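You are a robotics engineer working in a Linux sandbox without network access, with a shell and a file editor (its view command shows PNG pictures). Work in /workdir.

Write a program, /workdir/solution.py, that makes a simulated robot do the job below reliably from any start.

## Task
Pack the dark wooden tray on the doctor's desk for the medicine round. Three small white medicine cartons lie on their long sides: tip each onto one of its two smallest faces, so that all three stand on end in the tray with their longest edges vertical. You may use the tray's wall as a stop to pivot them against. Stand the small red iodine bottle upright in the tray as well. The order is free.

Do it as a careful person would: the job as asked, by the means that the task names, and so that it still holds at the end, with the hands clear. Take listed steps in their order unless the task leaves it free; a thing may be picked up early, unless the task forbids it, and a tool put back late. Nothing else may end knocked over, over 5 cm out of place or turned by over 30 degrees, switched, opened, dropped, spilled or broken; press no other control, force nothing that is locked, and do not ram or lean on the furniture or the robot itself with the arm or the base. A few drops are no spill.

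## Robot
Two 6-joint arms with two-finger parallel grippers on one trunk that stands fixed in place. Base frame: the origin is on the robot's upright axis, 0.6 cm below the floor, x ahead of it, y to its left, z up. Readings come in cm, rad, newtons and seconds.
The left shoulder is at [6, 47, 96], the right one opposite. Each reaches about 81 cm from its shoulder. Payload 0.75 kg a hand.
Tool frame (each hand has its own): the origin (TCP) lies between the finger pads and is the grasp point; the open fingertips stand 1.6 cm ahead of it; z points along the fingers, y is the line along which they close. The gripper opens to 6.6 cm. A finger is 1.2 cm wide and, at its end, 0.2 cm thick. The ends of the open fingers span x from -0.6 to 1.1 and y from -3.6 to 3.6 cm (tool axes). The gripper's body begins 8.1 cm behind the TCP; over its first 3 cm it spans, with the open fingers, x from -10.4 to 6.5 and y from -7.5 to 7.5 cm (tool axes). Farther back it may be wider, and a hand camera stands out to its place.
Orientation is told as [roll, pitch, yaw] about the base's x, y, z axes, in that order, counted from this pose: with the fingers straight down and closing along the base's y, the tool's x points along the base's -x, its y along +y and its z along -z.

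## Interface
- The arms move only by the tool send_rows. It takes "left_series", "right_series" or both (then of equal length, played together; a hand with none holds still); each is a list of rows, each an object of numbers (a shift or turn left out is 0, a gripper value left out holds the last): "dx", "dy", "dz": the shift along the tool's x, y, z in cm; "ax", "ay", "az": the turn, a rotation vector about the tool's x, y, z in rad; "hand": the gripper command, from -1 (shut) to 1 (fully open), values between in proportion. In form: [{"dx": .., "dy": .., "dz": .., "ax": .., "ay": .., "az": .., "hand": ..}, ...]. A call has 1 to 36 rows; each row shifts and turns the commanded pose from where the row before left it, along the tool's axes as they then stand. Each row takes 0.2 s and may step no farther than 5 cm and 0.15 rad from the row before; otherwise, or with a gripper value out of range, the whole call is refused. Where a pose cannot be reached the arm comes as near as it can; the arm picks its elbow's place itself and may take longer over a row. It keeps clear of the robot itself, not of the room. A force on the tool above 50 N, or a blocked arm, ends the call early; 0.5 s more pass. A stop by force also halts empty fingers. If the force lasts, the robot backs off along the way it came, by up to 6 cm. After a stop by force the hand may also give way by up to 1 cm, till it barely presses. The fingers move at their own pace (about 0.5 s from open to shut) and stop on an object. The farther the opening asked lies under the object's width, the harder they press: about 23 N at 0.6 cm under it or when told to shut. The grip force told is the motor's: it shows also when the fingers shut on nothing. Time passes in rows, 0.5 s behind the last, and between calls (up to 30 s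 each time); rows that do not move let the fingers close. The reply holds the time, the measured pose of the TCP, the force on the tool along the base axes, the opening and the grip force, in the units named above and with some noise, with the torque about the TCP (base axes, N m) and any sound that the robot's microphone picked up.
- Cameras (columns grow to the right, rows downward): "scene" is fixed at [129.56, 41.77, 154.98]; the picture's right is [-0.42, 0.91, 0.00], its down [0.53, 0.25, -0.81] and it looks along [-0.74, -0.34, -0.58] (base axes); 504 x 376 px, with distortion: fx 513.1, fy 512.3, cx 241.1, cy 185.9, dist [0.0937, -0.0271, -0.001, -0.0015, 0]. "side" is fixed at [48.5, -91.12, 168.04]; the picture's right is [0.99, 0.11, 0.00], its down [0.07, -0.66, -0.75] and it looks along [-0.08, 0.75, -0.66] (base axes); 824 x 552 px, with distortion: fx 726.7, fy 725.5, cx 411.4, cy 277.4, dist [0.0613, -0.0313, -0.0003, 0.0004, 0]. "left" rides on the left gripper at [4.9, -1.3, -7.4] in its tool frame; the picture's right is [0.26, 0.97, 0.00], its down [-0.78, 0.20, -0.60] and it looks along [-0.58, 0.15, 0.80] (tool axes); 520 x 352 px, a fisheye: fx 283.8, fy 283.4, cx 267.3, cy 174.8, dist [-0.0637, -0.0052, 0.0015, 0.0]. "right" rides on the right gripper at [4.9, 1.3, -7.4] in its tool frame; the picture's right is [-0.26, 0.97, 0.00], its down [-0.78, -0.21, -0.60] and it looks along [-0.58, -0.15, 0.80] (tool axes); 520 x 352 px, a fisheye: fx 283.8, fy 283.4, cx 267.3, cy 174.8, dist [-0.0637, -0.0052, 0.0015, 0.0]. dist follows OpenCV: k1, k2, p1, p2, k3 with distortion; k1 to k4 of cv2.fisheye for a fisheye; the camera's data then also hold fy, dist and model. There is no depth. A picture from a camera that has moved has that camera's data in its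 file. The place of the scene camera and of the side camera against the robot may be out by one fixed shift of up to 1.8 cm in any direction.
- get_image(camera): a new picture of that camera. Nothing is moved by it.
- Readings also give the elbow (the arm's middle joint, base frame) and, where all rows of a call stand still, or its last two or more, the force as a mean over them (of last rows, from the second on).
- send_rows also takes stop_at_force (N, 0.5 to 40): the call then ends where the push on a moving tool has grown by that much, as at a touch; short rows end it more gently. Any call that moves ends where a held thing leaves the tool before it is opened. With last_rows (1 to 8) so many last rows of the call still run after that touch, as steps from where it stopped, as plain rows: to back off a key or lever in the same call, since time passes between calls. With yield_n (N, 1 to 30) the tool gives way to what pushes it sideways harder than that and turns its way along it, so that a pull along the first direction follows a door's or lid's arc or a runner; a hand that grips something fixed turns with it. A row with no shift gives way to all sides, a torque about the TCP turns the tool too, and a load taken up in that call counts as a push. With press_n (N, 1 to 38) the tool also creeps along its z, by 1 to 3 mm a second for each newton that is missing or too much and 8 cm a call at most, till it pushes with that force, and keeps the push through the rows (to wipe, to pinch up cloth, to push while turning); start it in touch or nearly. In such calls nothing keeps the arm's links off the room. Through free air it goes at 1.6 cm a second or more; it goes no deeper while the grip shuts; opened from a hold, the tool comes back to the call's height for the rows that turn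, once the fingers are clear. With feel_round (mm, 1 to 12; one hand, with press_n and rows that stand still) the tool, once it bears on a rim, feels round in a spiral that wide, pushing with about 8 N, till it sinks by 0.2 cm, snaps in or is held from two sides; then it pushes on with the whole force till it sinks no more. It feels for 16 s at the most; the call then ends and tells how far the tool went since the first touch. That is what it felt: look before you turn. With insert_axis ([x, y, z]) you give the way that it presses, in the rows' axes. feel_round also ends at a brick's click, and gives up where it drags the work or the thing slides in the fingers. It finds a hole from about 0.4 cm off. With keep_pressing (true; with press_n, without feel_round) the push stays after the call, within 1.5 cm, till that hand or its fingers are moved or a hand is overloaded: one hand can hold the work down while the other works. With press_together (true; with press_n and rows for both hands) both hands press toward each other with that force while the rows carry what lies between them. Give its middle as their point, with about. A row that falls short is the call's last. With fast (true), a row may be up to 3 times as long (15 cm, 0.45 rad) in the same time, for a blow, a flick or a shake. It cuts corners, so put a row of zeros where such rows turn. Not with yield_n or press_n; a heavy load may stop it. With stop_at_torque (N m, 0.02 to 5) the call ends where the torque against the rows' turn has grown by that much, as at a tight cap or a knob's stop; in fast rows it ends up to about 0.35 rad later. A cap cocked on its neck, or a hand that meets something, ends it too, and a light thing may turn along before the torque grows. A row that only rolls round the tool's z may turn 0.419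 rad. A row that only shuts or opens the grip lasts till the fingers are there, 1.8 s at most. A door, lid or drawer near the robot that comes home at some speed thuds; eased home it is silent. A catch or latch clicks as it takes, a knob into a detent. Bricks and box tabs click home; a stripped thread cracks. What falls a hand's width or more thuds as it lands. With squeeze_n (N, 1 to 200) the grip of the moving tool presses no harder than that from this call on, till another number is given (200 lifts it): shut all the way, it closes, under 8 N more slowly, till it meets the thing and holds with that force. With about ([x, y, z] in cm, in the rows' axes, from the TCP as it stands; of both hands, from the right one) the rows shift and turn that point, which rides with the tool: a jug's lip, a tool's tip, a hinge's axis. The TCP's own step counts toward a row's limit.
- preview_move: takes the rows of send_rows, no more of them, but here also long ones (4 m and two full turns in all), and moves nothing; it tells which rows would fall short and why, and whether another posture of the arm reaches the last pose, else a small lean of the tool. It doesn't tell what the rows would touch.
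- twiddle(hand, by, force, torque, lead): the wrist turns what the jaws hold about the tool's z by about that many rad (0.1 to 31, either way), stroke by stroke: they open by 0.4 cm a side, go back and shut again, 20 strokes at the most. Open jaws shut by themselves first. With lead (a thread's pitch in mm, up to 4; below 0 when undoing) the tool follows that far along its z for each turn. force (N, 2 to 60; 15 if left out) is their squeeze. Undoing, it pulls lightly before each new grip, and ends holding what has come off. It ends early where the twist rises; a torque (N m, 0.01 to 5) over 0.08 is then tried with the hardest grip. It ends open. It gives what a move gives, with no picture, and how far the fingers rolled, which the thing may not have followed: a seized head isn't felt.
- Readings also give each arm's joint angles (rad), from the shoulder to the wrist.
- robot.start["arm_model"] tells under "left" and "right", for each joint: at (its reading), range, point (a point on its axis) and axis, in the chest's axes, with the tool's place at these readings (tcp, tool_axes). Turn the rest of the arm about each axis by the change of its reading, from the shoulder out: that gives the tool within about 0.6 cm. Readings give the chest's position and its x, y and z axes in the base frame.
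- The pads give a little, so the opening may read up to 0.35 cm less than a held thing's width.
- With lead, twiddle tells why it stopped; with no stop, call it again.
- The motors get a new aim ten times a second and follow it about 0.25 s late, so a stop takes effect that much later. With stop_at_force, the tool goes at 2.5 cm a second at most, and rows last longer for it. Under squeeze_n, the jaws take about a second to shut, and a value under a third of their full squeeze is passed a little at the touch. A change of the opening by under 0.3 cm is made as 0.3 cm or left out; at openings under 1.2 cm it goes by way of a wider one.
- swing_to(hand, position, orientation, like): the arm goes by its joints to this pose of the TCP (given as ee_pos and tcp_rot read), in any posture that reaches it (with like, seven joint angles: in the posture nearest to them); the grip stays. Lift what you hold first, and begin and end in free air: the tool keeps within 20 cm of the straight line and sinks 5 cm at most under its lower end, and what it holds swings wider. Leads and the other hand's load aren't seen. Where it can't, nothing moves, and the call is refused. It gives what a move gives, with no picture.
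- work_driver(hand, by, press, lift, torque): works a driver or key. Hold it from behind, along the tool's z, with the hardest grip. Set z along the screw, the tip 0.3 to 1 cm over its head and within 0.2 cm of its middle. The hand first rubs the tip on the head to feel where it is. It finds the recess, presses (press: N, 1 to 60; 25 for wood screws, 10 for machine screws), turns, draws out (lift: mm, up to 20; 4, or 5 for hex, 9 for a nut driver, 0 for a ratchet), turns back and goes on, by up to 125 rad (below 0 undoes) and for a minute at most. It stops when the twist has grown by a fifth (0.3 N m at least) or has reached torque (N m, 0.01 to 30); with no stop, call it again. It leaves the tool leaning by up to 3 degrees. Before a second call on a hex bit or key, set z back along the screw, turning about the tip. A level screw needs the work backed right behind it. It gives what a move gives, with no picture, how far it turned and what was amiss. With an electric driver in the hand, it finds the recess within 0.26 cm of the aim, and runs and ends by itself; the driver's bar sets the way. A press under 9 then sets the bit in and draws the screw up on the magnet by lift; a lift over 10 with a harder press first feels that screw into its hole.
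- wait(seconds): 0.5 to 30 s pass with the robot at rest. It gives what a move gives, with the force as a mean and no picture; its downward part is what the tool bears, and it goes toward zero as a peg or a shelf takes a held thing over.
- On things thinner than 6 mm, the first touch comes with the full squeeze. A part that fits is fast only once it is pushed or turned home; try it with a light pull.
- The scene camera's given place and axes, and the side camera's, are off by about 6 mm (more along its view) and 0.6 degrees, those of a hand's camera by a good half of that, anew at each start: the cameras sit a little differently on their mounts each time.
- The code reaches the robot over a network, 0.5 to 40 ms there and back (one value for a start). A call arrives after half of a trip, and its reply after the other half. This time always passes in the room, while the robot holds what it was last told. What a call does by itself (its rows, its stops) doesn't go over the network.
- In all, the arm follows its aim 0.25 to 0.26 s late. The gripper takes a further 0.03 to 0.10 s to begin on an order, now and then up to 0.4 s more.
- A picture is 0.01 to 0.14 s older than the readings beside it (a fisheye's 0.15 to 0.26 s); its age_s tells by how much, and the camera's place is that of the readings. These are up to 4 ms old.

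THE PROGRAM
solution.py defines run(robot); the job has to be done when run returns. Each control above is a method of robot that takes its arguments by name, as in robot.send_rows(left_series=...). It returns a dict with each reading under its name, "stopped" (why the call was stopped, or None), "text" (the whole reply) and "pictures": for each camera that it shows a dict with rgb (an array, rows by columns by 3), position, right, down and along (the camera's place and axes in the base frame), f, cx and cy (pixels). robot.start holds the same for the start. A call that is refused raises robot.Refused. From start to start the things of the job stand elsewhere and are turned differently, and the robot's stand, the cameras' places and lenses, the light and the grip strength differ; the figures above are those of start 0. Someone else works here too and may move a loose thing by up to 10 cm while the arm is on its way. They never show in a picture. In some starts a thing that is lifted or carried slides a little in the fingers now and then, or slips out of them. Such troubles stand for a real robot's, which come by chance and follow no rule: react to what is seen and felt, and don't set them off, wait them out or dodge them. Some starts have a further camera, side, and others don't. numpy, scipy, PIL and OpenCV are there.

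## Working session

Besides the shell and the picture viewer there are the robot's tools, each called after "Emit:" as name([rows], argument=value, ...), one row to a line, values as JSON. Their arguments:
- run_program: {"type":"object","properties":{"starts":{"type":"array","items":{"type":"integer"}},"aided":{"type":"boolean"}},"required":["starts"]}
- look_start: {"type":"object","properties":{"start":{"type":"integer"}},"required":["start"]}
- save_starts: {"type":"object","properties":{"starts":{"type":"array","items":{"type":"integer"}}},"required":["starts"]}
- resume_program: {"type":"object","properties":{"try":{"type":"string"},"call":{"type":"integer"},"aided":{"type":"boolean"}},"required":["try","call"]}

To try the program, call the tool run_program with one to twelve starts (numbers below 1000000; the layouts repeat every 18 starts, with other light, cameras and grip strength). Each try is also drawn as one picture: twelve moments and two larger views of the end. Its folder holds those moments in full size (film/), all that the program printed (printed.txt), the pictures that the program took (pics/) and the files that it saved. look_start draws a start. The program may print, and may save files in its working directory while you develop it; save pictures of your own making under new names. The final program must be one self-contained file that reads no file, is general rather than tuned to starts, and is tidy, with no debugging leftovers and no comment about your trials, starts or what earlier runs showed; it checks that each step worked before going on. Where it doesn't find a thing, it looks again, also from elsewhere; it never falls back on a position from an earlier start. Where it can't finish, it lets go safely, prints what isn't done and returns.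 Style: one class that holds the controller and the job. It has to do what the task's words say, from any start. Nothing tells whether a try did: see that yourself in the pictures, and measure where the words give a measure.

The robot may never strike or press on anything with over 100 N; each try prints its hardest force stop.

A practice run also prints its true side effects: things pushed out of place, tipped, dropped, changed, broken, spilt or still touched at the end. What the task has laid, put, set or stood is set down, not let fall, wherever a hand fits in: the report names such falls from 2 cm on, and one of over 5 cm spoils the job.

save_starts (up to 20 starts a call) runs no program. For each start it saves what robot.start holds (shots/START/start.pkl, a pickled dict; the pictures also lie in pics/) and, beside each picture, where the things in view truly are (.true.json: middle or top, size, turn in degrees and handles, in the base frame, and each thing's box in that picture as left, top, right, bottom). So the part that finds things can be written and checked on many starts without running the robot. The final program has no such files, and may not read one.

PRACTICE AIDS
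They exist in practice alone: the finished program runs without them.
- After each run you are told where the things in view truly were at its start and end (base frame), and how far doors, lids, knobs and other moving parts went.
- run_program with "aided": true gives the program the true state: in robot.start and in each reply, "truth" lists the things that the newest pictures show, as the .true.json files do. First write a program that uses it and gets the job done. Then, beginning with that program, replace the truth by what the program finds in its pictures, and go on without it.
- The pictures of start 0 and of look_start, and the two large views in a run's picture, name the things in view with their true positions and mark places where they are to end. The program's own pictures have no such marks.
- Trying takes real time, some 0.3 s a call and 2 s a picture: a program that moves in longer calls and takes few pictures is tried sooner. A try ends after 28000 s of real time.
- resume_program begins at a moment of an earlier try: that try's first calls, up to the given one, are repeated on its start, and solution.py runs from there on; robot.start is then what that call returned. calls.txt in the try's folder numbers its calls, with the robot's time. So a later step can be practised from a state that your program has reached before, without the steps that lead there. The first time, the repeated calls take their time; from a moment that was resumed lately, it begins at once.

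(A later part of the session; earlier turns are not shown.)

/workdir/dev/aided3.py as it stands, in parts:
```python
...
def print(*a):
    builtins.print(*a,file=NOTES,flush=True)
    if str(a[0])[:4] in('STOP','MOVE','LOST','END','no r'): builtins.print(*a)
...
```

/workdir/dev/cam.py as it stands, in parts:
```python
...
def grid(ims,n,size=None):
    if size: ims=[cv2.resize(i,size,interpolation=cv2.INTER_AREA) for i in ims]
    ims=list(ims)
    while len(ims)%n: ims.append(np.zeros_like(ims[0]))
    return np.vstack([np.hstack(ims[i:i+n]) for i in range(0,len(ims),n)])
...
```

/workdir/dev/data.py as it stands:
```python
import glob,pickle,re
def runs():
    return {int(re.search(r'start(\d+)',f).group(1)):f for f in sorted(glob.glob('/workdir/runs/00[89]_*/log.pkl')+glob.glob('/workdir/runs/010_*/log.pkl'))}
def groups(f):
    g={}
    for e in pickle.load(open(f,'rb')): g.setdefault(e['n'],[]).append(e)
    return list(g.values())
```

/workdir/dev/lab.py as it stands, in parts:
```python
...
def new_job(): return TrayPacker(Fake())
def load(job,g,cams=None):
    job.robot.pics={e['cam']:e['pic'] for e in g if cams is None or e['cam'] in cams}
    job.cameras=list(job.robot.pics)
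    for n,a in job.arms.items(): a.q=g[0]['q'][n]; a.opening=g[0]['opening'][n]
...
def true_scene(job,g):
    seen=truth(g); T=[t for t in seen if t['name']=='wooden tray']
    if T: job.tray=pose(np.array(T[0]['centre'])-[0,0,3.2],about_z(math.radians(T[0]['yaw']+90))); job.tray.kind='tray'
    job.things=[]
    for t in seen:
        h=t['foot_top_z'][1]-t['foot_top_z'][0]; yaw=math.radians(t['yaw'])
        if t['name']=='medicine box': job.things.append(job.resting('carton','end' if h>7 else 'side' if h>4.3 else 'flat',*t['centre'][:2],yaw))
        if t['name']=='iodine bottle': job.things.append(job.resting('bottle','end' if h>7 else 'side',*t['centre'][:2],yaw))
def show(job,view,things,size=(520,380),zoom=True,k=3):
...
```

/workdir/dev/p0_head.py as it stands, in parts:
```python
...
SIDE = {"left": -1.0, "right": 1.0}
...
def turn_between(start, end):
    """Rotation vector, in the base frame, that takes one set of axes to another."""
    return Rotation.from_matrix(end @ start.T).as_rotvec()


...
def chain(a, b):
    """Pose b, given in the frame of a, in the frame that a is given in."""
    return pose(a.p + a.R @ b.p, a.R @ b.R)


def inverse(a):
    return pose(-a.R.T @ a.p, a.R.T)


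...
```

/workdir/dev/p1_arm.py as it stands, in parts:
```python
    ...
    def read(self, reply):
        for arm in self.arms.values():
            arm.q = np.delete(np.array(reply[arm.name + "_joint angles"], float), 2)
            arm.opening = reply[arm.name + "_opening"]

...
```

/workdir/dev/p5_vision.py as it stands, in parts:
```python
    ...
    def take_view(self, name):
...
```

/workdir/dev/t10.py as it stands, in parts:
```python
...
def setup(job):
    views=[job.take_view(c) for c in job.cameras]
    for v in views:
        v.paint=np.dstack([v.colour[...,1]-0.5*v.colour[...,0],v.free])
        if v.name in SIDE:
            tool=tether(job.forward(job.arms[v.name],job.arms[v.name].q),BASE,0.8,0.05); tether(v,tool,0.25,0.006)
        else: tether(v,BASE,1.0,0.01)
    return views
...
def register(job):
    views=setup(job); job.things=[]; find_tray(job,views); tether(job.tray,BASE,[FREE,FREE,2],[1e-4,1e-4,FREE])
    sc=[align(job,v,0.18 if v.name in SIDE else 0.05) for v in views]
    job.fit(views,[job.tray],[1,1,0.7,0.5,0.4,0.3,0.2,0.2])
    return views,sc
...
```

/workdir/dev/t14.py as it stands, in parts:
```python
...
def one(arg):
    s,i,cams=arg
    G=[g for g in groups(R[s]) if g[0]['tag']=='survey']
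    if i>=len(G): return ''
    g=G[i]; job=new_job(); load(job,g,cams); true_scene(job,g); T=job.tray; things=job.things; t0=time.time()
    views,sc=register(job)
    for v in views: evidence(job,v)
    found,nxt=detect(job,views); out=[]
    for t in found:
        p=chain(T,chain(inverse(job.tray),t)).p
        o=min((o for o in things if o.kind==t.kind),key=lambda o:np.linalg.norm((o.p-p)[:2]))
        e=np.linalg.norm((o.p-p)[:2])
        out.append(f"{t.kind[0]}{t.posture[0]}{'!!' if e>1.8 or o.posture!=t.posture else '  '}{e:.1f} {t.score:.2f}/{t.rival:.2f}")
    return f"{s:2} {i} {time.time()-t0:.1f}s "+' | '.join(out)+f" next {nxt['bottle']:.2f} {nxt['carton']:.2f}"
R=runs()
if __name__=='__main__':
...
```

Emit:
run_program(starts=[26,27,28,29,30,31,32,33], aided=true)

```text
start 26: the program ran to its end; ended at 273 s after 195 calls; force stops 0; side effects: none; picture: runs/012_start26/film.png
truly, at the start (base frame, cm): medicine box middle [38.4, -21.6, 76.9], turned -176.0 degrees; wooden tray middle [58.2, -8.4, 77.6], turned -96.0 degrees; medicine box middle [38.4, -12.7, 76.9], turned 5.0 degrees; medicine box middle [37.6, -2.1, 76.9], turned 38.0 degrees; iodine bottle middle [41.8, 7.3, 78.7], turned 127.0 degrees; wooden tray top [58.2, -8.4, 75.8], turned -96.0 degrees; mouse mat middle [59.6, -7.9, 74.6], turned -166.0 degrees
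truly, at the end (base frame, cm): medicine box middle [60.9, -8.3, 79.6], turned -127.0 degrees; wooden tray middle [58.2, -8.4, 77.6], turned -96.0 degrees; medicine box middle [54.6, -14.4, 79.6], turned 53.0 degrees; medicine box middle [54.4, -0.9, 79.6], turned 53.0 degrees; iodine bottle middle [63.4, -15.9, 80.0], turned 47.0 degrees; wooden tray top [58.2, -8.4, 75.8], turned -96.0 degrees
truly, parts that move: desk upper drawer slides from 0 (shut) to 330 (open) mm: 0 at the start, 0 to 0 on the way, 0 at the end; keyboard nine key slides from 0 (shut) to 2 (open) mm: -0 at the start, -0 to -0 on the way, -0 at the end; keyboard six key slides from 0 (shut) to 2 (open) mm: -0 at the start, -0 to -0 on the way, -0 at the end; keyboard three key slides from 0 (shut) to 2 (open) mm: -0 at the start, -0 to -0 on the way, -0 at the end; keyboard eight key slides from 0 (shut) to 2 (open) mm: -0 at the start, -0 to -0 on the way, -0 at the end; keyboard five key slides from 0 (shut) to 2 (open) mm: -0 at the start, -0 to -0 on the way, -0 at the end; keyboard two key slides from 0 (shut) to 2 (open) mm: -0 at the start, -0 to -0 on the way, -0 at the end; keyboard seven key slides from 0 (shut) to 2 (open) mm: -0 at the start, -0 to -0 on the way, -0 at the end
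END [('c', 'end', True), ('c', 'end', True), ('c', 'end', True), ('b', 'end', True)]

start 27: the program ran to its end; ended at 254 s after 187 calls; force stops 0; side effects: top iodine tipped; picture: runs/012_start27/film.png
truly, at the start (base frame, cm): medicine box middle [33.9, -17.7, 76.3], turned -66.0 degrees; wooden tray middle [50.7, -0.2, 77.0], turned -87.0 degrees; medicine box middle [30.1, -8.5, 76.3], turned -130.0 degrees; medicine box middle [30.4, 2.9, 76.3], turned 114.0 degrees; iodine bottle middle [25.3, 19.5, 78.0], turned -137.0 degrees; wooden tray top [50.7, -0.2, 75.1], turned -87.0 degrees; mouse mat middle [51.9, 0.5, 73.9], turned -157.0 degrees; keyboard three key middle [65.4, 14.8, 75.4], slid to -0.0 (shut 0.0, open 0.2); keyboard six key middle [65.4, 12.7, 75.5], slid to -0.0 (shut 0.0, open 0.2); keyboard nine key middle [65.4, 10.6, 75.6], slid to -0.0 (shut 0.0, open 0.2)
truly, at the end (base frame, cm): medicine box middle [45.1, 5.1, 79.0], turned 126.0 degrees; wooden tray middle [50.7, 1.1, 77.0], turned -89.0 degrees; medicine box middle [45.0, -5.7, 79.0], turned -54.0 degrees; medicine box middle [55.4, -1.7, 79.0], turned -54.0 degrees; iodine bottle middle [50.4, 12.4, 77.0], turned -106.0 degrees; wooden tray top [50.7, 1.1, 75.1], turned -89.0 degrees
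truly, parts that move: keyboard three key slides from 0 (shut) to 2 (open) mm: -0 at the start, -0 to -0 on the way, -0 at the end; keyboard six key slides from 0 (shut) to 2 (open) mm: -0 at the start, -0 to -0 on the way, -0 at the end; keyboard nine key slides from 0 (shut) to 2 (open) mm: -0 at the start, -0 to -0 on the way, -0 at the end; desk upper drawer slides from 0 (shut) to 330 (open) mm: 0 at the start, 0 to 0 on the way, 0 at the end; keyboard eight key slides from 0 (shut) to 2 (open) mm: -0 at the start, -0 to -0 on the way, -0 at the end; keyboard five key slides from 0 (shut) to 2 (open) mm: -0 at the start, -0 to -0 on the way, -0 at the end; keyboard two key slides from 0 (shut) to 2 (open) mm: -0 at the start, -0 to -0 on the way, -0 at the end; keyboard seven key slides from 0 (shut) to 2 (open) mm: -0 at the start, -0 to -0 on the way, -0 at the end
STOP spoil bottle
END [('c', 'end', True), ('c', 'end', True), ('c', 'end', True), ('b', 'side', True)]

start 28: the program ran to its end; ended at 256 s after 194 calls; force stops 0; side effects: none; picture: runs/012_start28/film.png
truly, at the start (base frame, cm): medicine box middle [33.0, -13.5, 76.6], turned 171.0 degrees; wooden tray middle [56.9, -0.9, 77.2], turned -95.0 degrees; medicine box middle [33.4, -4.0, 76.6], turned -93.0 degrees; medicine box middle [38.6, 10.5, 76.6], turned 173.0 degrees; iodine bottle middle [34.2, 23.2, 78.3], turned 88.0 degrees; wooden tray top [56.9, -0.9, 75.4], turned -95.0 degrees; mouse mat middle [58.3, -0.4, 74.2], turned -165.0 degrees
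truly, at the end (base frame, cm): medicine box middle [50.4, -3.9, 79.2], turned -26.0 degrees; wooden tray middle [56.9, -0.9, 77.2], turned -95.0 degrees; medicine box middle [61.3, -4.3, 79.2], turned 154.0 degrees; medicine box middle [63.5, 5.9, 79.2], turned 154.0 degrees; iodine bottle middle [52.6, 6.9, 79.6], turned 139.0 degrees; wooden tray top [56.9, -0.9, 75.4], turned -95.0 degrees
truly, parts that move: desk upper drawer slides from 0 (shut) to 330 (open) mm: 0 at the start, 0 to 0 on the way, 0 at the end; keyboard nine key slides from 0 (shut) to 2 (open) mm: -0 at the start, -0 to -0 on the way, -0 at the end; keyboard six key slides from 0 (shut) to 2 (open) mm: -0 at the start, -0 to -0 on the way, -0 at the end; keyboard three key slides from 0 (shut) to 2 (open) mm: -0 at the start, -0 to -0 on the way, -0 at the end; desk lower drawer slides from 0 (shut) to 330 (open) mm: 0 at the start, 0 to 0 on the way, 0 at the end; keyboard delete key slides from 0 (shut) to 2 (open) mm: -0 at the start, -0 to -0 on the way, -0 at the end; keyboard enter key slides from 0 (shut) to 2 (open) mm: -0 at the start, -0 to -0 on the way, -0 at the end; keyboard backspace key slides from 0 (shut) to 2 (open) mm: -0 at the start, -0 to -0 on the way, -0 at the end
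END [('c', 'end', True), ('c', 'end', True), ('c', 'end', True), ('b', 'end', True)]

start 29: the program ran to its end; ended at 307 s after 212 calls; force stops 0; side effects: none; picture: runs/012_start29/film.png
truly, at the start (base frame, cm): medicine box middle [28.2, -18.5, 76.6], turned 16.0 degrees; wooden tray middle [51.7, -5.4, 77.3], turned -94.0 degrees; medicine box middle [33.6, -6.1, 76.6], turned 74.0 degrees; medicine box middle [27.9, 0.8, 76.6], turned 96.0 degrees; iodine bottle middle [36.7, 18.3, 78.3], turned -70.0 degrees; wooden tray top [51.7, -5.4, 75.4], turned -94.0 degrees; mouse mat middle [53.1, -4.9, 74.2], turned -164.0 degrees; desk upper drawer middle [43.4, 4.2, 59.4], slid to 0.0 (shut 0.0, open 33.0); keyboard nine key middle [67.7, 3.6, 75.9], slid to -0.0 (shut 0.0, open 0.2); keyboard six key middle [67.9, 5.7, 75.8], slid to -0.0 (shut 0.0, open 0.2); keyboard three key middle [68.1, 7.8, 75.7], slid to -0.0 (shut 0.0, open 0.2); keyboard eight key middle [69.8, 3.4, 75.9], slid to -0.0 (shut 0.0, open 0.2); keyboard five key middle [70.0, 5.5, 75.8], slid to -0.0 (shut 0.0, open 0.2); keyboard two key middle [70.2, 7.6, 75.7], slid to -0.0 (shut 0.0, open 0.2); keyboard seven key middle [71.9, 3.2, 75.9], slid to -0.0 (shut 0.0, open 0.2); keyboard four key middle [72.1, 5.3, 75.8], slid to -0.0 (shut 0.0, open 0.2)
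truly, at the end (base frame, cm): medicine box middle [43.9, -7.7, 79.3], turned -169.0 degrees; wooden tray middle [51.7, -5.4, 77.3], turned -94.0 degrees; medicine box middle [57.9, 0.4, 79.3], turned 11.0 degrees; medicine box middle [56.3, -8.4, 76.9], turned -85.0 degrees; iodine bottle middle [36.7, 18.3, 78.3], turned -70.0 degrees; wooden tray top [51.7, -5.4, 75.4], turned -94.0 degrees
truly, parts that move: desk upper drawer slides from 0 (shut) to 330 (open) mm: 0 at the start, 0 to 0 on the way, 0 at the end; keyboard nine key slides from 0 (shut) to 2 (open) mm: -0 at the start, -0 to -0 on the way, -0 at the end; keyboard six key slides from 0 (shut) to 2 (open) mm: -0 at the start, -0 to -0 on the way, -0 at the end; keyboard three key slides from 0 (shut) to 2 (open) mm: -0 at the start, -0 to -0 on the way, -0 at the end; keyboard eight key slides from 0 (shut) to 2 (open) mm: -0 at the start, -0 to -0 on the way, -0 at the end; keyboard five key slides from 0 (shut) to 2 (open) mm: -0 at the start, -0 to -0 on the way, -0 at the end; keyboard two key slides from 0 (shut) to 2 (open) mm: -0 at the start, -0 to -0 on the way, -0 at the end; keyboard seven key slides from 0 (shut) to 2 (open) mm: -0 at the start, -0 to -0 on the way, -0 at the end
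STOP spoil carton
STOP spoil carton
LOST
STOP spoil carton
STOP desync [ 0.04 -0.05 -0.1   0.39 -0.08 -0.52]
END [('c', 'end', True), ('c', 'end', True), ('c', 'flat', True), ('b', 'end', False)]

start 30: the program ran to its end; ended at 254 s after 187 calls; force stops 0; side effects: none; picture: runs/012_start30/film.png
truly, at the start (base frame, cm): medicine box middle [32.4, -12.3, 77.2], turned 64.0 degrees; wooden tray middle [49.8, -2.0, 77.9], turned -91.0 degrees; medicine box middle [27.9, -1.4, 77.2], turned -162.0 degrees; medicine box middle [28.2, 7.1, 77.2], turned 108.0 degrees; iodine bottle middle [29.6, 18.1, 79.0], turned -51.0 degrees; wooden tray top [49.8, -2.0, 76.0], turned -91.0 degrees; mouse mat middle [51.1, -1.4, 74.9], turned -161.0 degrees; keyboard three key middle [65.4, 12.1, 76.4], slid to -0.0 (shut 0.0, open 0.2)
truly, at the end (base frame, cm): medicine box middle [44.5, -1.1, 79.9], turned -29.0 degrees; wooden tray middle [49.8, -2.0, 77.9], turned -91.0 degrees; medicine box middle [56.1, 7.8, 77.5], turned -76.0 degrees; medicine box middle [54.4, -4.8, 79.9], turned -29.0 degrees; iodine bottle middle [44.1, 6.4, 80.3], turned -1.0 degrees; wooden tray top [49.8, -2.0, 76.0], turned -91.0 degrees
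truly, parts that move: keyboard three key slides from 0 (shut) to 2 (open) mm: -0 at the start, -0 to -0 on the way, -0 at the end; desk upper drawer slides from 0 (shut) to 330 (open) mm: 0 at the start, 0 to 0 on the way, 0 at the end; keyboard nine key slides from 0 (shut) to 2 (open) mm: -0 at the start, -0 to -0 on the way, -0 at the end; keyboard six key slides from 0 (shut) to 2 (open) mm: -0 at the start, -0 to -0 on the way, -0 at the end; keyboard eight key slides from 0 (shut) to 2 (open) mm: -0 at the start, -0 to -0 on the way, -0 at the end; keyboard five key slides from 0 (shut) to 2 (open) mm: -0 at the start, -0 to -0 on the way, -0 at the end; keyboard two key slides from 0 (shut) to 2 (open) mm: -0 at the start, -0 to -0 on the way, -0 at the end; keyboard seven key slides from 0 (shut) to 2 (open) mm: -0 at the start, -0 to -0 on the way, -0 at the end
STOP spoil carton
END [('c', 'end', True), ('c', 'flat', True), ('c', 'end', True), ('b', 'end', True)]

start 31: the program ran to its end; ended at 295 s after 215 calls; force stops 0; side effects: none; picture: runs/012_start31/film.png
truly, at the start (base frame, cm): medicine box middle [37.4, -21.5, 77.2], turned -163.0 degrees; wooden tray middle [58.7, -1.3, 77.8], turned -94.0 degrees; medicine box middle [34.6, -1.1, 77.2], turned 86.0 degrees; medicine box middle [38.4, 7.6, 77.2], turned 160.0 degrees; iodine bottle middle [51.0, 20.2, 78.9], turned -102.0 degrees; wooden tray top [58.7, -1.3, 76.0], turned -94.0 degrees; mouse mat middle [60.0, -0.7, 74.8], turned -164.0 degrees
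truly, at the end (base frame, cm): medicine box middle [62.8, -0.3, 79.8], turned -34.0 degrees; wooden tray middle [58.7, -1.3, 77.8], turned -94.0 degrees; medicine box middle [55.9, -6.6, 79.8], turned -34.0 degrees; medicine box middle [53.5, 2.9, 79.8], turned 146.0 degrees; iodine bottle middle [61.3, 6.2, 80.2], turned -58.0 degrees; wooden tray top [58.7, -1.3, 76.0], turned -94.0 degrees
truly, parts that move: desk upper drawer slides from 0 (shut) to 330 (open) mm: 0 at the start, 0 to 0 on the way, 0 at the end; keyboard nine key slides from 0 (shut) to 2 (open) mm: -0 at the start, -0 to -0 on the way, -0 at the end; keyboard six key slides from 0 (shut) to 2 (open) mm: -0 at the start, -0 to -0 on the way, -0 at the end; keyboard three key slides from 0 (shut) to 2 (open) mm: -0 at the start, -0 to -0 on the way, -0 at the end; keyboard eight key slides from 0 (shut) to 2 (open) mm: -0 at the start, -0 to -0 on the way, -0 at the end; keyboard five key slides from 0 (shut) to 2 (open) mm: -0 at the start, -0 to -0 on the way, -0 at the end; keyboard seven key slides from 0 (shut) to 2 (open) mm: -0 at the start, -0 to -0 on the way, -0 at the end; keyboard two key slides from 0 (shut) to 2 (open) mm: -0 at the start, -0 to -0 on the way, -0 at the end
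MOVED at hover
END [('c', 'end', True), ('c', 'end', True), ('c', 'end', True), ('b', 'end', True)]

start 32: the program ran to its end; ended at 256 s after 176 calls; force stops 0; side effects: none; picture: runs/012_start32/film.png
truly, at the start (base frame, cm): medicine box middle [30.0, -16.2, 76.2], turned 95.0 degrees; wooden tray middle [52.3, -4.1, 76.9], turned -96.0 degrees; medicine box middle [30.3, -3.2, 76.2], turned 21.0 degrees; medicine box middle [34.2, 7.4, 76.2], turned -84.0 degrees; iodine bottle middle [30.7, 17.7, 78.0], turned -9.0 degrees; wooden tray top [52.3, -4.1, 75.1], turned -96.0 degrees; mouse mat middle [53.6, -3.6, 73.9], turned -166.0 degrees
truly, at the end (base frame, cm): medicine box middle [56.2, -4.5, 76.5], turned 97.0 degrees; wooden tray middle [52.3, -4.1, 76.9], turned -96.0 degrees; medicine box middle [47.3, -6.7, 78.9], turned 166.0 degrees; medicine box middle [57.6, -10.5, 78.9], turned 166.0 degrees; iodine bottle middle [47.7, 2.4, 79.3], turned 46.0 degrees; wooden tray top [52.3, -4.1, 75.1], turned -96.0 degrees
truly, parts that move: desk upper drawer slides from 0 (shut) to 330 (open) mm: 0 at the start, 0 to 0 on the way, 0 at the end; keyboard nine key slides from 0 (shut) to 2 (open) mm: -0 at the start, -0 to -0 on the way, -0 at the end; keyboard six key slides from 0 (shut) to 2 (open) mm: -0 at the start, -0 to -0 on the way, -0 at the end; keyboard three key slides from 0 (shut) to 2 (open) mm: -0 at the start, -0 to -0 on the way, -0 at the end; keyboard eight key slides from 0 (shut) to 2 (open) mm: -0 at the start, -0 to -0 on the way, -0 at the end; keyboard five key slides from 0 (shut) to 2 (open) mm: -0 at the start, -0 to -0 on the way, -0 at the end; keyboard two key slides from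 0 (shut) to 2 (open) mm: -0 at the start, -0 to -0 on the way, -0 at the end; keyboard seven key slides from 0 (shut) to 2 (open) mm: -0 at the start, -0 to -0 on the way, -0 at the end
STOP spoil carton
STOP desync [ 0.02  0.03 -0.05  0.18 -0.02 -0.24]
STOP spoil carton
STOP desync [ 0.03 -0.05 -0.08  0.55 -0.09 -0.59]
STOP spoil carton
STOP desync [ 0.02 -0.02 -0.07  0.16 -0.04 -0.36]
END [('c', 'flat', True), ('c', 'end', True), ('c', 'end', True), ('b', 'end', True)]

start 33: the program ran to its end; ended at 258 s after 187 calls; force stops 0; side effects: none; picture: runs/012_start33/film.png
truly, at the start (base frame, cm): medicine box middle [37.3, -20.9, 76.2], turned -137.0 degrees; wooden tray middle [56.0, -3.7, 76.8], turned -93.0 degrees; medicine box middle [38.6, -10.2, 76.2], turned -96.0 degrees; medicine box middle [34.5, -1.2, 76.2], turned -1.0 degrees; iodine bottle middle [39.0, 12.7, 77.9], turned 103.0 degrees; wooden tray top [56.0, -3.7, 75.0], turned -93.0 degrees; mouse mat middle [57.4, -3.2, 73.8], turned -163.0 degrees
truly, at the end (base frame, cm): medicine box middle [61.2, -7.4, 78.8], turned 37.0 degrees; wooden tray middle [56.0, -3.7, 76.8], turned -93.0 degrees; medicine box middle [57.6, 3.9, 78.8], turned -143.0 degrees; medicine box middle [50.2, -5.5, 76.4], turned -71.0 degrees; iodine bottle middle [54.3, -10.5, 79.2], turned 36.0 degrees; wooden tray top [56.0, -3.7, 75.0], turned -93.0 degrees
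truly, parts that move: desk upper drawer slides from 0 (shut) to 330 (open) mm: 0 at the start, 0 to 0 on the way, 0 at the end; keyboard nine key slides from 0 (shut) to 2 (open) mm: -0 at the start, -0 to -0 on the way, -0 at the end; keyboard six key slides from 0 (shut) to 2 (open) mm: -0 at the start, -0 to -0 on the way, -0 at the end; keyboard eight key slides from 0 (shut) to 2 (open) mm: -0 at the start, -0 to -0 on the way, -0 at the end; keyboard three key slides from 0 (shut) to 2 (open) mm: -0 at the start, -0 to -0 on the way, -0 at the end; keyboard five key slides from 0 (shut) to 2 (open) mm: -0 at the start, -0 to -0 on the way, -0 at the end; keyboard seven key slides from 0 (shut) to 2 (open) mm: -0 at the start, -0 to -0 on the way, -0 at the end; keyboard two key slides from 0 (shut) to 2 (open) mm: -0 at the start, -0 to -0 on the way, -0 at the end
STOP spoil carton
STOP desync [ 0.04 -0.03 -0.09  0.34 -0.1  -0.51]
END [('c', 'end', True), ('c', 'end', True), ('c', 'flat', True), ('b', 'end', True)]
```

```bash
cd /workdir/runs; grep -A8 desync 012_start32/notes.txt | cut -c1-420 | head -24; grep -h "near\|  at \|shut\|lifted\|  over" 01[12]_*/notes.txt | awk '/shut/{s=$0} /over/{print s; print $0}' | sed 's/.*tool//' | paste - - | cut -c1-120 | head -70
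```

```text
STOP desync [ 0.02  0.03 -0.05  0.18 -0.02 -0.24]
clock: 57.0
left_ee_pos: [22.06, 32.03, 108.95]
left_tcp_rot: [0.007, -0.461, -1.255]
left_ft_force: [7.2, -5.3, 7.9]
left_wrist_torque: [0.23, 0.22, -0.03]
left_opening: 6.61
left_gripper_force: 0.0
left_joint angles: [0.463, -0.709, 0.0, 2.138, 0.323, 1.381, -0.799]
--
STOP desync [ 0.03 -0.05 -0.08  0.55 -0.09 -0.59]
clock: 121.8
left_ee_pos: [21.93, 32.17, 109.02]
left_tcp_rot: [0.009, -0.456, -1.258]
left_ft_force: [6.9, -5.5, 8.0]
left_wrist_torque: [0.19, 0.18, -0.04]
left_opening: 6.61
left_gripper_force: 0.2
left_joint angles: [0.464, -0.71, 0.0, 2.136, 0.319, 1.389, -0.799]
--
STOP desync [ 0.02 -0.02 -0.07  0.16 -0.04 -0.36]
clock: 176.6
left_ee_pos: [21.87, 31.87, 108.93]
left_tcp_rot: [-0.004, -0.456, -1.252]
 [ 1.4 -0.2  1.4] -132.0 0 73.6 op 2.94	 [1.5 1.2 1.2] -69.0 92 78.7 op 2.94
 [ 1.  -0.1  1.9] -81.0 0 73.6 op 2.97	 [ 0.3 -0.1  2.2] 166.0 95 78.3 op 2.94
 [ 0.8 -0.7  2.1] -106.0 1 73.6 op 2.97	 [1.7 0.5 2.4] 77.0 89 77.0 op 2.94
 [ 0.7 -1.5  2. ] 153.0 1 74.4 op 2.94	 [-0.1  1.7  0.5] -70.0 92 80.6 op 2.94
 [0.2 0.6 0.3] 177.0 0 74.4 op 3.81	 [0.4 0.2 0.5] -82.0 6 78.1 op 3.81
 [ 1.5 -1.   1.6] -36.0 0 74.4 op 2.94	 [ 1.   2.5 -0.1] 104.0 90 79.8 op 2.94
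 [ 0.8 -0.9  1.9] 90.0 3 74.4 op 3.36	 [0.5 1.3 3.1] -11.0 101 78.2 op 2.94
 [ 1.2 -0.1  1.6] 42.0 0 74.0 op 2.91	 [ 1.4 -0.1  1.1] 32.0 89 78.8 op 2.91
 [ 1.4 -0.3  1.4] -22.0 0 74.0 op 2.91	 [ 2. -0.  1.] -71.0 90 78.4 op 2.91
 [0.4 1.2 0.2] 152.0 0 74.0 op 3.65	 [4.2 1.  2.8] 180.0 9 73.9 op 1.89
 [ 1.2 -0.4  2.2] 8.0 0 74.0 op 3.01	 [1.1 1.8 1.1] -105.0 91 78.9 op 3.01
 [ 0.  -0.4  1.2] -143.0 0 74.5 op 2.94	 [-0.4  0.   1.3] -108.0 90 79.6 op 2.94
 [1.  0.6 1.7] 68.0 0 74.5 op 2.98	 [2.  0.3 1.1] 12.0 87 78.4 op 2.98
 [0.4 0.2 0.4] -170.0 0 74.5 op 3.72	 [ 0.3 -0.2  0.3] -118.0 3 79.2 op 3.72
 [ 1.4 -0.1  1.7] -98.0 1 74.5 op 2.94	 [1.6 0.4 1.2] -52.0 89 79.1 op 2.94
 [ 0.4 -0.5  0.3] 9.0 1 74.2 op 3.85	 [-0.  -1.4 -1. ] 89.0 6 79.6 op 3.84
 [0.6 0.5 2.3] -143.0 0 74.2 op 2.92	 [ 0.6 -0.4  2.2] 44.0 88 78.8 op 2.92
 [ 1.3 -0.1  1.4] 79.0 0 74.2 op 2.92	 [ 0.5 -0.1  2.3] 174.0 97 79.7 op 2.92
 [-0.5  0.1  1. ] -50.0 0 75.0 op 2.93	 [-1.1  2.5 -0.9] -12.0 89 81.4 op 2.9
 [0.2 0.  0.4] 120.0 0 75.0 op 3.79	 [ 0.4 -0.1  0.6] -173.0 0 79.0 op 3.77
 [ 0.2 -0.2  1.5] -52.0 0 75.0 op 2.93	 [ 0.2  1.9 -0.6] -11.0 86 81.3 op 2.91
 [1.1 0.6 2. ] -118.0 0 75.0 op 2.97	 [-1.9  0.2  6.7] -121.0 0 75.0 op 0.52
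 [1.2 0.5 1.8] -117.0 0 75.0 op 2.97	 [1.8 3.  0.9] -95.0 89 78.6 op 2.93
 [0.2 0.3 0.3] 128.0 0 74.4 op 3.8	 [0.1 0.2 0.2] 46.0 4 79.1 op 3.72
 [ 0.8 -0.5  2. ] -175.0 0 74.4 op 2.96	 [-0.1  0.4  2. ] 151.0 92 79.6 op 2.96
 [ 1.3 -0.1  1.9] 5.0 0 74.5 op 3.0	 [-0.6  0.6  2.9] -56.0 91 79.9 op 2.89
 [ 1.1 -0.   1.9] 38.0 0 74.4 op 3.0	 [0.5 0.5 1.8] -104.0 88 79.2 op 2.89
 [ 1.3 -0.2  2. ] 114.0 0 73.8 op 2.91	 [1.9 0.4 1.4] -144.0 88 78.1 op 2.89
 [ 1.4 -0.1  1.5] -131.0 0 73.8 op 2.91	 [1.6 0.4 1. ] 166.0 90 78.7 op 2.91
 [0.2 0.3 0.3] -137.0 0 73.8 op 3.82	 [0.1 0.2 0.2] -28.0 5 77.9 op 3.82
 [ 1.1 -0.4  2.2] -67.0 0 73.8 op 2.91	 [1.4 0.4 1.9] -47.0 89 78.1 op 2.91
 [1.2 0.3 1.8] -93.0 0 74.1 op 2.94	 [1.8 0.4 1.4] -5.0 89 78.1 op 2.94
 [ 1.1 -0.6  2.1] 171.0 0 74.1 op 2.91	 [0.3 0.7 2.5] -62.0 89 78.3 op 2.91
 [ 0.3 -0.   0.3] 88.0 0 74.1 op 3.9	 [0.4 0.4 0.4] 138.0 2 78.3 op 3.9
 [1.1 0.7 1.4] 170.0 0 74.1 op 2.94	 [ 2.1 -0.   0.9] 88.0 90 77.8 op 2.91
 [ 1.5 -0.9  1.8] 74.0 2 74.1 op 3.03	 [1.3 2.4 0.3] -86.0 89 79.6 op 2.91
 [ 0.8 -0.8  1.9] 97.0 2 74.1 op 3.03	 [0.6 2.  0.2] -85.0 91 79.9 op 2.91
 [ 0.5 -0.4  3.5] -83.0 79 75.3 op 4.32	 [-0.6  0.6  7. ] -85.0 90 75.4 op 1.38
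 [ 0.8 -0.1  2. ] 20.0 0 74.1 op 2.94	 [1.3 2.  0.5] 149.0 93 79.3 op 2.94
 [0.9 0.3 1.5] -79.0 90 75.4 op 4.95	 [ 1.  -0.4  1.2] 38.0 89 79.9 op 4.89
 [ 0.1 -0.2  1.1] 110.0 0 74.7 op 2.94	 [0.  0.3 0.8] -139.0 88 79.3 op 2.94
 [ 1.  -0.   1.7] -161.0 0 74.7 op 2.94	 [1.3 1.9 3.9] -157.0 88 78.0 op 2.94
 [0.  0.5 0.4] -52.0 0 74.8 op 3.79	 [0.3 0.6 0.6] -2.0 7 76.5 op 3.79
 [ 1.5 -0.2  1.7] 61.0 0 74.7 op 3.04	 [1.4 0.5 1.4] 105.0 89 79.6 op 3.0
 [ 1.4 -0.2  1.5] -165.0 0 74.7 op 2.95	 [1.5 1.5 1.1] 148.0 89 79.1 op 2.95
 [ 1.1 -0.6  2. ] 85.0 0 74.7 op 2.92	 [1.1 1.1 0.9] 83.0 90 80.0 op 2.92
 [0.5 0.4 0.2] -102.0 0 74.7 op 3.85	 [0.7 0.1 0.4] -59.0 2 78.9 op 3.85
 [ 1.4 -0.4  1.8] 159.0 0 74.7 op 2.95	 [1.4 0.8 2. ] -35.0 87 78.3 op 2.95
 [1.3 0.3 1.9] -83.0 0 73.8 op 2.91	 [ 1.1 -1.1  3.1] 13.0 88 77.5 op 2.91
 [0.8 0.8 2. ] 96.0 0 73.7 op 2.94	 [ 0.8 -1.   2.5] 26.0 92 79.3 op 2.94
 [1.4 0.3 1.5] 22.0 0 73.7 op 2.94	 [ 1.4 -1.5  2.5] 75.0 90 78.7 op 2.94
 [ 0.2 -0.2  0.4] -9.0 0 73.7 op 3.89	 [ 0.3 -0.8  0. ] 45.0 3 78.8 op 3.89
 [1.4 0.1 1.7] -97.0 0 73.7 op 2.9	 [ 1.4 -0.1  1.7] 25.0 89 77.8 op 2.9
 [0.3 0.  1.4] -137.0 0 73.7 op 2.94	 [ 0.1 -0.3  1.5] 131.0 90 77.8 op 2.94
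 [ 0.1 -0.1  0.3] 104.0 0 73.7 op 3.8	 [ 0.  -0.1  0.4] 35.0 1 78.5 op 3.8
 [ 1.4 -0.1  1.2] -2.0 0 73.7 op 2.94	 [ 1.4 -0.2  1.4] -81.0 90 78.6 op 2.94
```

```bash
cd /workdir/dev; cat >> data.py <<'EOF'
def runs2():
    return {int(re.search(r'start(\d+)',f).group(1)):f for f in sorted(glob.glob('/workdir/runs/01[12]_*/log.pkl'))}
EOF
python - <<'EOF'
s=open('t10.py').read()
s=s.replace("""    views=[job.take_view(c) for c in job.cameras]
    for v in views:
""","""    views=[]
    for e in job.entries:
        load(job,[e]); v=job.take_view(e['cam']); views.append(v)
""")
open('t10.py','w').write(s)
s=open('t14.py').read()
s=s.replace("R=runs()","R=runs2()").replace("load(job,g,cams);","job.entries=[e for e in g if e['cam'] in cams];")
open('t14.py','w').write(s)
EOF
time python t14.py 3 0 2 4 5 | grep .
```

```text
20 0 3.1s be  0.3 0.53/0.00 | cs  0.6 0.64/0.48 | cs  0.4 0.54/0.42 | cs  0.6 0.45/0.00 next 0.20 0.31
21 0 3.0s be  0.6 0.36/0.26 | cs  0.6 0.67/0.54 | cs  0.5 0.59/0.46 | cs  0.2 0.50/0.41 next 0.25 0.33
22 0 2.5s be  0.9 0.24/0.00 | cs  0.1 0.60/0.47 | cs  0.6 0.59/0.43 | cs  0.5 0.57/0.44 next 0.19 0.35
23 0 2.4s be  0.3 0.44/0.00 | cs  0.5 0.66/0.59 | cs  0.6 0.59/0.52 | cs!!29.0 0.50/0.00 next 0.28 0.50
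24 0 2.7s be  0.3 0.46/0.00 | cs  0.6 0.71/0.59 | cs  0.2 0.68/0.57 | cs  0.2 0.56/0.45 next 0.20 0.30
25 0 2.5s be  0.3 0.44/0.00 | cs  0.9 0.57/0.48 | cs  0.9 0.57/0.42 | cs  0.8 0.54/0.00 next 0.22 0.39
26 0 2.5s be  0.1 0.54/0.00 | cs  0.4 0.60/0.51 | cs  0.4 0.56/0.48 | cs  0.2 0.54/0.42 next 0.18 0.32
27 0 2.4s be  0.7 0.43/0.00 | cs  0.2 0.57/0.00 | cs  0.7 0.53/0.46 | cs  0.2 0.52/0.41 next 0.30 0.39
28 0 2.4s be  0.3 0.34/0.00 | cs  0.2 0.62/0.47 | cs  0.7 0.61/0.50 | cs  0.3 0.53/0.46 next 0.25 0.31
29 0 2.3s be  0.7 0.60/0.30 | cs  0.0 0.75/0.63 | cs  0.6 0.63/0.47 | cs  0.5 0.61/0.00 next 0.23 0.41
30 0 2.4s be  0.6 0.41/0.24 | cs  0.2 0.59/0.47 | cs  0.4 0.54/0.39 | cs  0.5 0.52/0.46 next 0.23 0.34
31 0 2.5s be  0.2 0.56/0.00 | cs  0.5 0.75/0.62 | cs  0.4 0.74/0.61 | cs  0.5 0.64/0.48 next 0.24 0.35
32 0 2.3s be  0.5 0.48/0.28 | cs  0.6 0.66/0.57 | cs  0.6 0.65/0.52 | cs  0.6 0.62/0.45 next 0.23 0.39
33 0 2.4s be  0.5 0.46/0.00 | cs  0.4 0.73/0.69 | cs  0.3 0.61/0.49 | cs  0.9 0.59/0.48 next 0.20 0.29
20 2 2.2s be  0.3 0.50/0.00 | ce  0.4 0.77/0.54 | ce  0.6 0.72/0.62 | cs!!3.7 0.49/0.46 next 0.36 0.43
21 2 2.2s bs!!13.2 0.33/0.00 | ce!!2.9 0.40/0.00 | ce!!7.1 0.30/0.00 | cf!!18.4 0.30/0.00 next 0.23 0.30
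22 2 2.3s bs!!30.1 0.25/0.00 | ce  0.8 0.63/0.39 | cs  0.7 0.58/0.43 | cs!!30.9 0.35/0.00 next 0.20 0.33
23 2 2.2s be  0.3 0.40/0.00 | ce  0.4 0.77/0.54 | ce  0.4 0.71/0.00 | cs  0.5 0.63/0.57 next 0.26 0.50
24 2 2.3s bs  0.4 0.68/0.00 | cf  0.5 0.74/0.62 | cs  0.7 0.70/0.60 | ce  1.0 0.66/0.53 next 0.30 0.39
25 2 2.1s bs  0.7 0.56/0.00 | ce  0.3 0.59/0.40 | cs  0.9 0.52/0.39 | cs  0.9 0.50/0.40 next 0.25 0.37
26 2 2.3s be  0.1 0.55/0.00 | ce  0.9 0.79/0.59 | cs  0.4 0.61/0.00 | cs  0.2 0.53/0.00 next 0.33 0.50
27 2 2.3s be  0.7 0.41/0.00 | ce  0.4 0.67/0.50 | ce  0.6 0.58/0.00 | cs  0.8 0.49/0.43 next 0.30 0.40
28 2 2.3s be  0.3 0.39/0.00 | ce  0.3 0.73/0.67 | ce  0.7 0.68/0.44 | cs  0.5 0.64/0.49 next 0.37 0.40
29 2 2.5s be  0.6 0.49/0.00 | cf  1.0 0.83/0.72 | cs  0.6 0.61/0.46 | cs  0.3 0.57/0.57 next 0.32 0.00
30 2 2.3s be  0.6 0.40/0.00 | cf  0.9 0.81/0.67 | ce  0.6 0.63/0.36 | cs  0.5 0.56/0.43 next 0.31 0.35
31 2 2.4s be  0.2 0.56/0.00 | cs  0.6 0.77/0.64 | ce  0.7 0.71/0.56 | cs  0.5 0.66/0.48 next 0.31 0.46
32 2 2.3s be  0.5 0.47/0.00 | cf  0.1 0.78/0.68 | ce  0.2 0.67/0.46 | cs  0.4 0.58/0.48 next 0.30 0.40
33 2 2.4s be  0.5 0.43/0.00 | ce  0.4 0.82/0.66 | ce  0.6 0.79/0.65 | cs  0.9 0.59/0.47 next 0.42 0.42
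21 4 2.2s bs!!14.0 0.27/0.00 | ce  0.7 0.42/0.00 | ce  0.4 0.38/0.36 | ce!!2.5 0.36/0.00 next 0.23 0.35
22 4 2.4s bs!!31.9 0.27/0.00 | ce  0.2 0.62/0.40 | cs  0.7 0.56/0.43 | ce!!2.6 0.39/0.00 next 0.21 0.38
23 4 2.4s be  0.3 0.49/0.00 | ce  0.6 0.78/0.56 | cf  0.7 0.75/0.68 | ce  0.4 0.70/0.45 next 0.35 0.44
25 4 2.2s bs  0.5 0.59/0.00 | ce  0.4 0.76/0.48 | ce  0.3 0.55/0.00 | cs  1.1 0.53/0.00 next 0.24 0.42
26 4 2.3s be  0.1 0.41/0.28 | ce  0.7 0.69/0.53 | ce  0.4 0.61/0.00 | ce  0.8 0.58/0.52 next 0.26 0.47
27 4 2.5s bs  0.3 0.53/0.23 | ce  0.5 0.64/0.49 | ce  0.4 0.61/0.43 | ce  0.7 0.54/0.00 next 0.21 0.37
28 4 2.3s be  0.4 0.51/0.00 | ce  0.5 0.79/0.59 | ce  0.3 0.71/0.66 | ce  0.7 0.60/0.43 next 0.35 0.40
29 4 2.3s be  0.6 0.51/0.00 | cf  0.3 0.81/0.71 | ce  0.6 0.78/0.58 | cf  0.9 0.66/0.61 next 0.31 0.00
30 4 2.2s be  0.3 0.52/0.35 | cf  0.2 0.81/0.66 | ce  0.9 0.67/0.44 | ce  0.7 0.62/0.00 next 0.35 0.38
31 4 2.2s be  0.3 0.65/0.43 | ce  0.7 0.83/0.63 | cs  0.5 0.65/0.00 | ce  0.3 0.64/0.57 next 0.41 0.51
32 4 2.3s be  0.3 0.63/0.00 | cf  0.1 0.74/0.68 | ce  0.7 0.73/0.54 | ce  0.2 0.66/0.47 next 0.29 0.00
33 4 2.3s bs!!8.3 0.42/0.00 | ce  0.4 0.81/0.65 | cf  0.3 0.72/0.69 | cs!!3.1 0.43/0.00 next 0.40 0.39
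22 5 2.3s bs!!32.8 0.26/0.00 | ce  0.4 0.74/0.53 | ce  0.8 0.64/0.41 | ce!!2.7 0.41/0.00 next 0.24 0.36
25 5 2.2s bs  0.8 0.44/0.00 | ce  0.5 0.78/0.50 | ce  0.8 0.54/0.51 | ce  0.4 0.54/0.41 next 0.25 0.37
29 5 2.2s be  0.6 0.55/0.00 | ce  0.6 0.86/0.59 | ce  0.3 0.78/0.69 | cf  0.4 0.71/0.67 next 0.40 0.49
31 5 2.2s be  0.3 0.62/0.00 | ce  0.7 0.81/0.61 | ce  0.5 0.77/0.00 | ce  0.3 0.62/0.54 next 0.40 0.48
real	0m53.773s
user	1m40.126s
sys	0m4.367s
```

```bash
cd /workdir/dev; cat > t16.py <<'EOF'
from t14 import *
ims=[]
for a in sys.argv[1:]:
    s,i=map(int,a.split(':'))
    g=[g for g in groups(R[s]) if g[0]['tag']=='survey'][i]
    job=new_job(); job.entries=[e for e in g if e['cam']!='side']; true_scene(job,g); T=job.tray; things=job.things
    views,sc=register(job)
    print(s,np.array(sc),job.tray.p-T.p,np.degrees(turn_between(T.R,job.tray.R))[2].round(1),*[f"\n{v.name[:2]} {(b:=v.anchor).p-b.expected.p} {np.degrees(turn_between(b.expected.R,b.R)).round(0)}" for v in views if v.name in SIDE])
    job.things=[Record(**{**vars(t),**vars(chain(job.tray,chain(inverse(T),t)))}) for t in things]
    ims+=[show(job,v,[job.tray]+job.things,size=(480,330)) for v in views]; ims.append(0*ims[0])
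cv2.imwrite('../v/a.png',grid(ims,4))
EOF
python t16.py 21:2 22:2
```

```text
21 [0.45 0.31 0.38 0.26 0.53 0.26 0.29] [-0.2   4.94 -0.81] -1.6 
ri [-0.3  -1.11  0.31] [-2. -1.  5.] 
le [ 0.56 -0.04 -0.82] [2. 1. 3.] 
le [0.02 1.8  0.3 ] [1. 1. 1.] 
le [ 0.08  0.54 -0.12] [3. 5. 3.] 
ri [-0.35 -0.13 -0.25] [-4.  2.  2.] 
ri [ 0.39 -0.2   0.29] [-7. -4. -3.]
22 [0.65 0.42 0.55 0.67 0.56 0.39 0.59] [-1.13  0.08  0.14] 0.4 
ri [-0.03 -0.39  0.16] [-4.  0. -1.] 
le [-0.3  -0.09  0.48] [-0.  0. -1.] 
le [-0.08 -0.05 -0.3 ] [-2.  1. -1.] 
le [0.64 0.06 0.05] [-1.  2. -2.] 
ri [ 0.04 -0.04 -0.23] [-4.  0. -3.] 
ri [0.38 0.32 0.15] [-2. -3. -2.]
```

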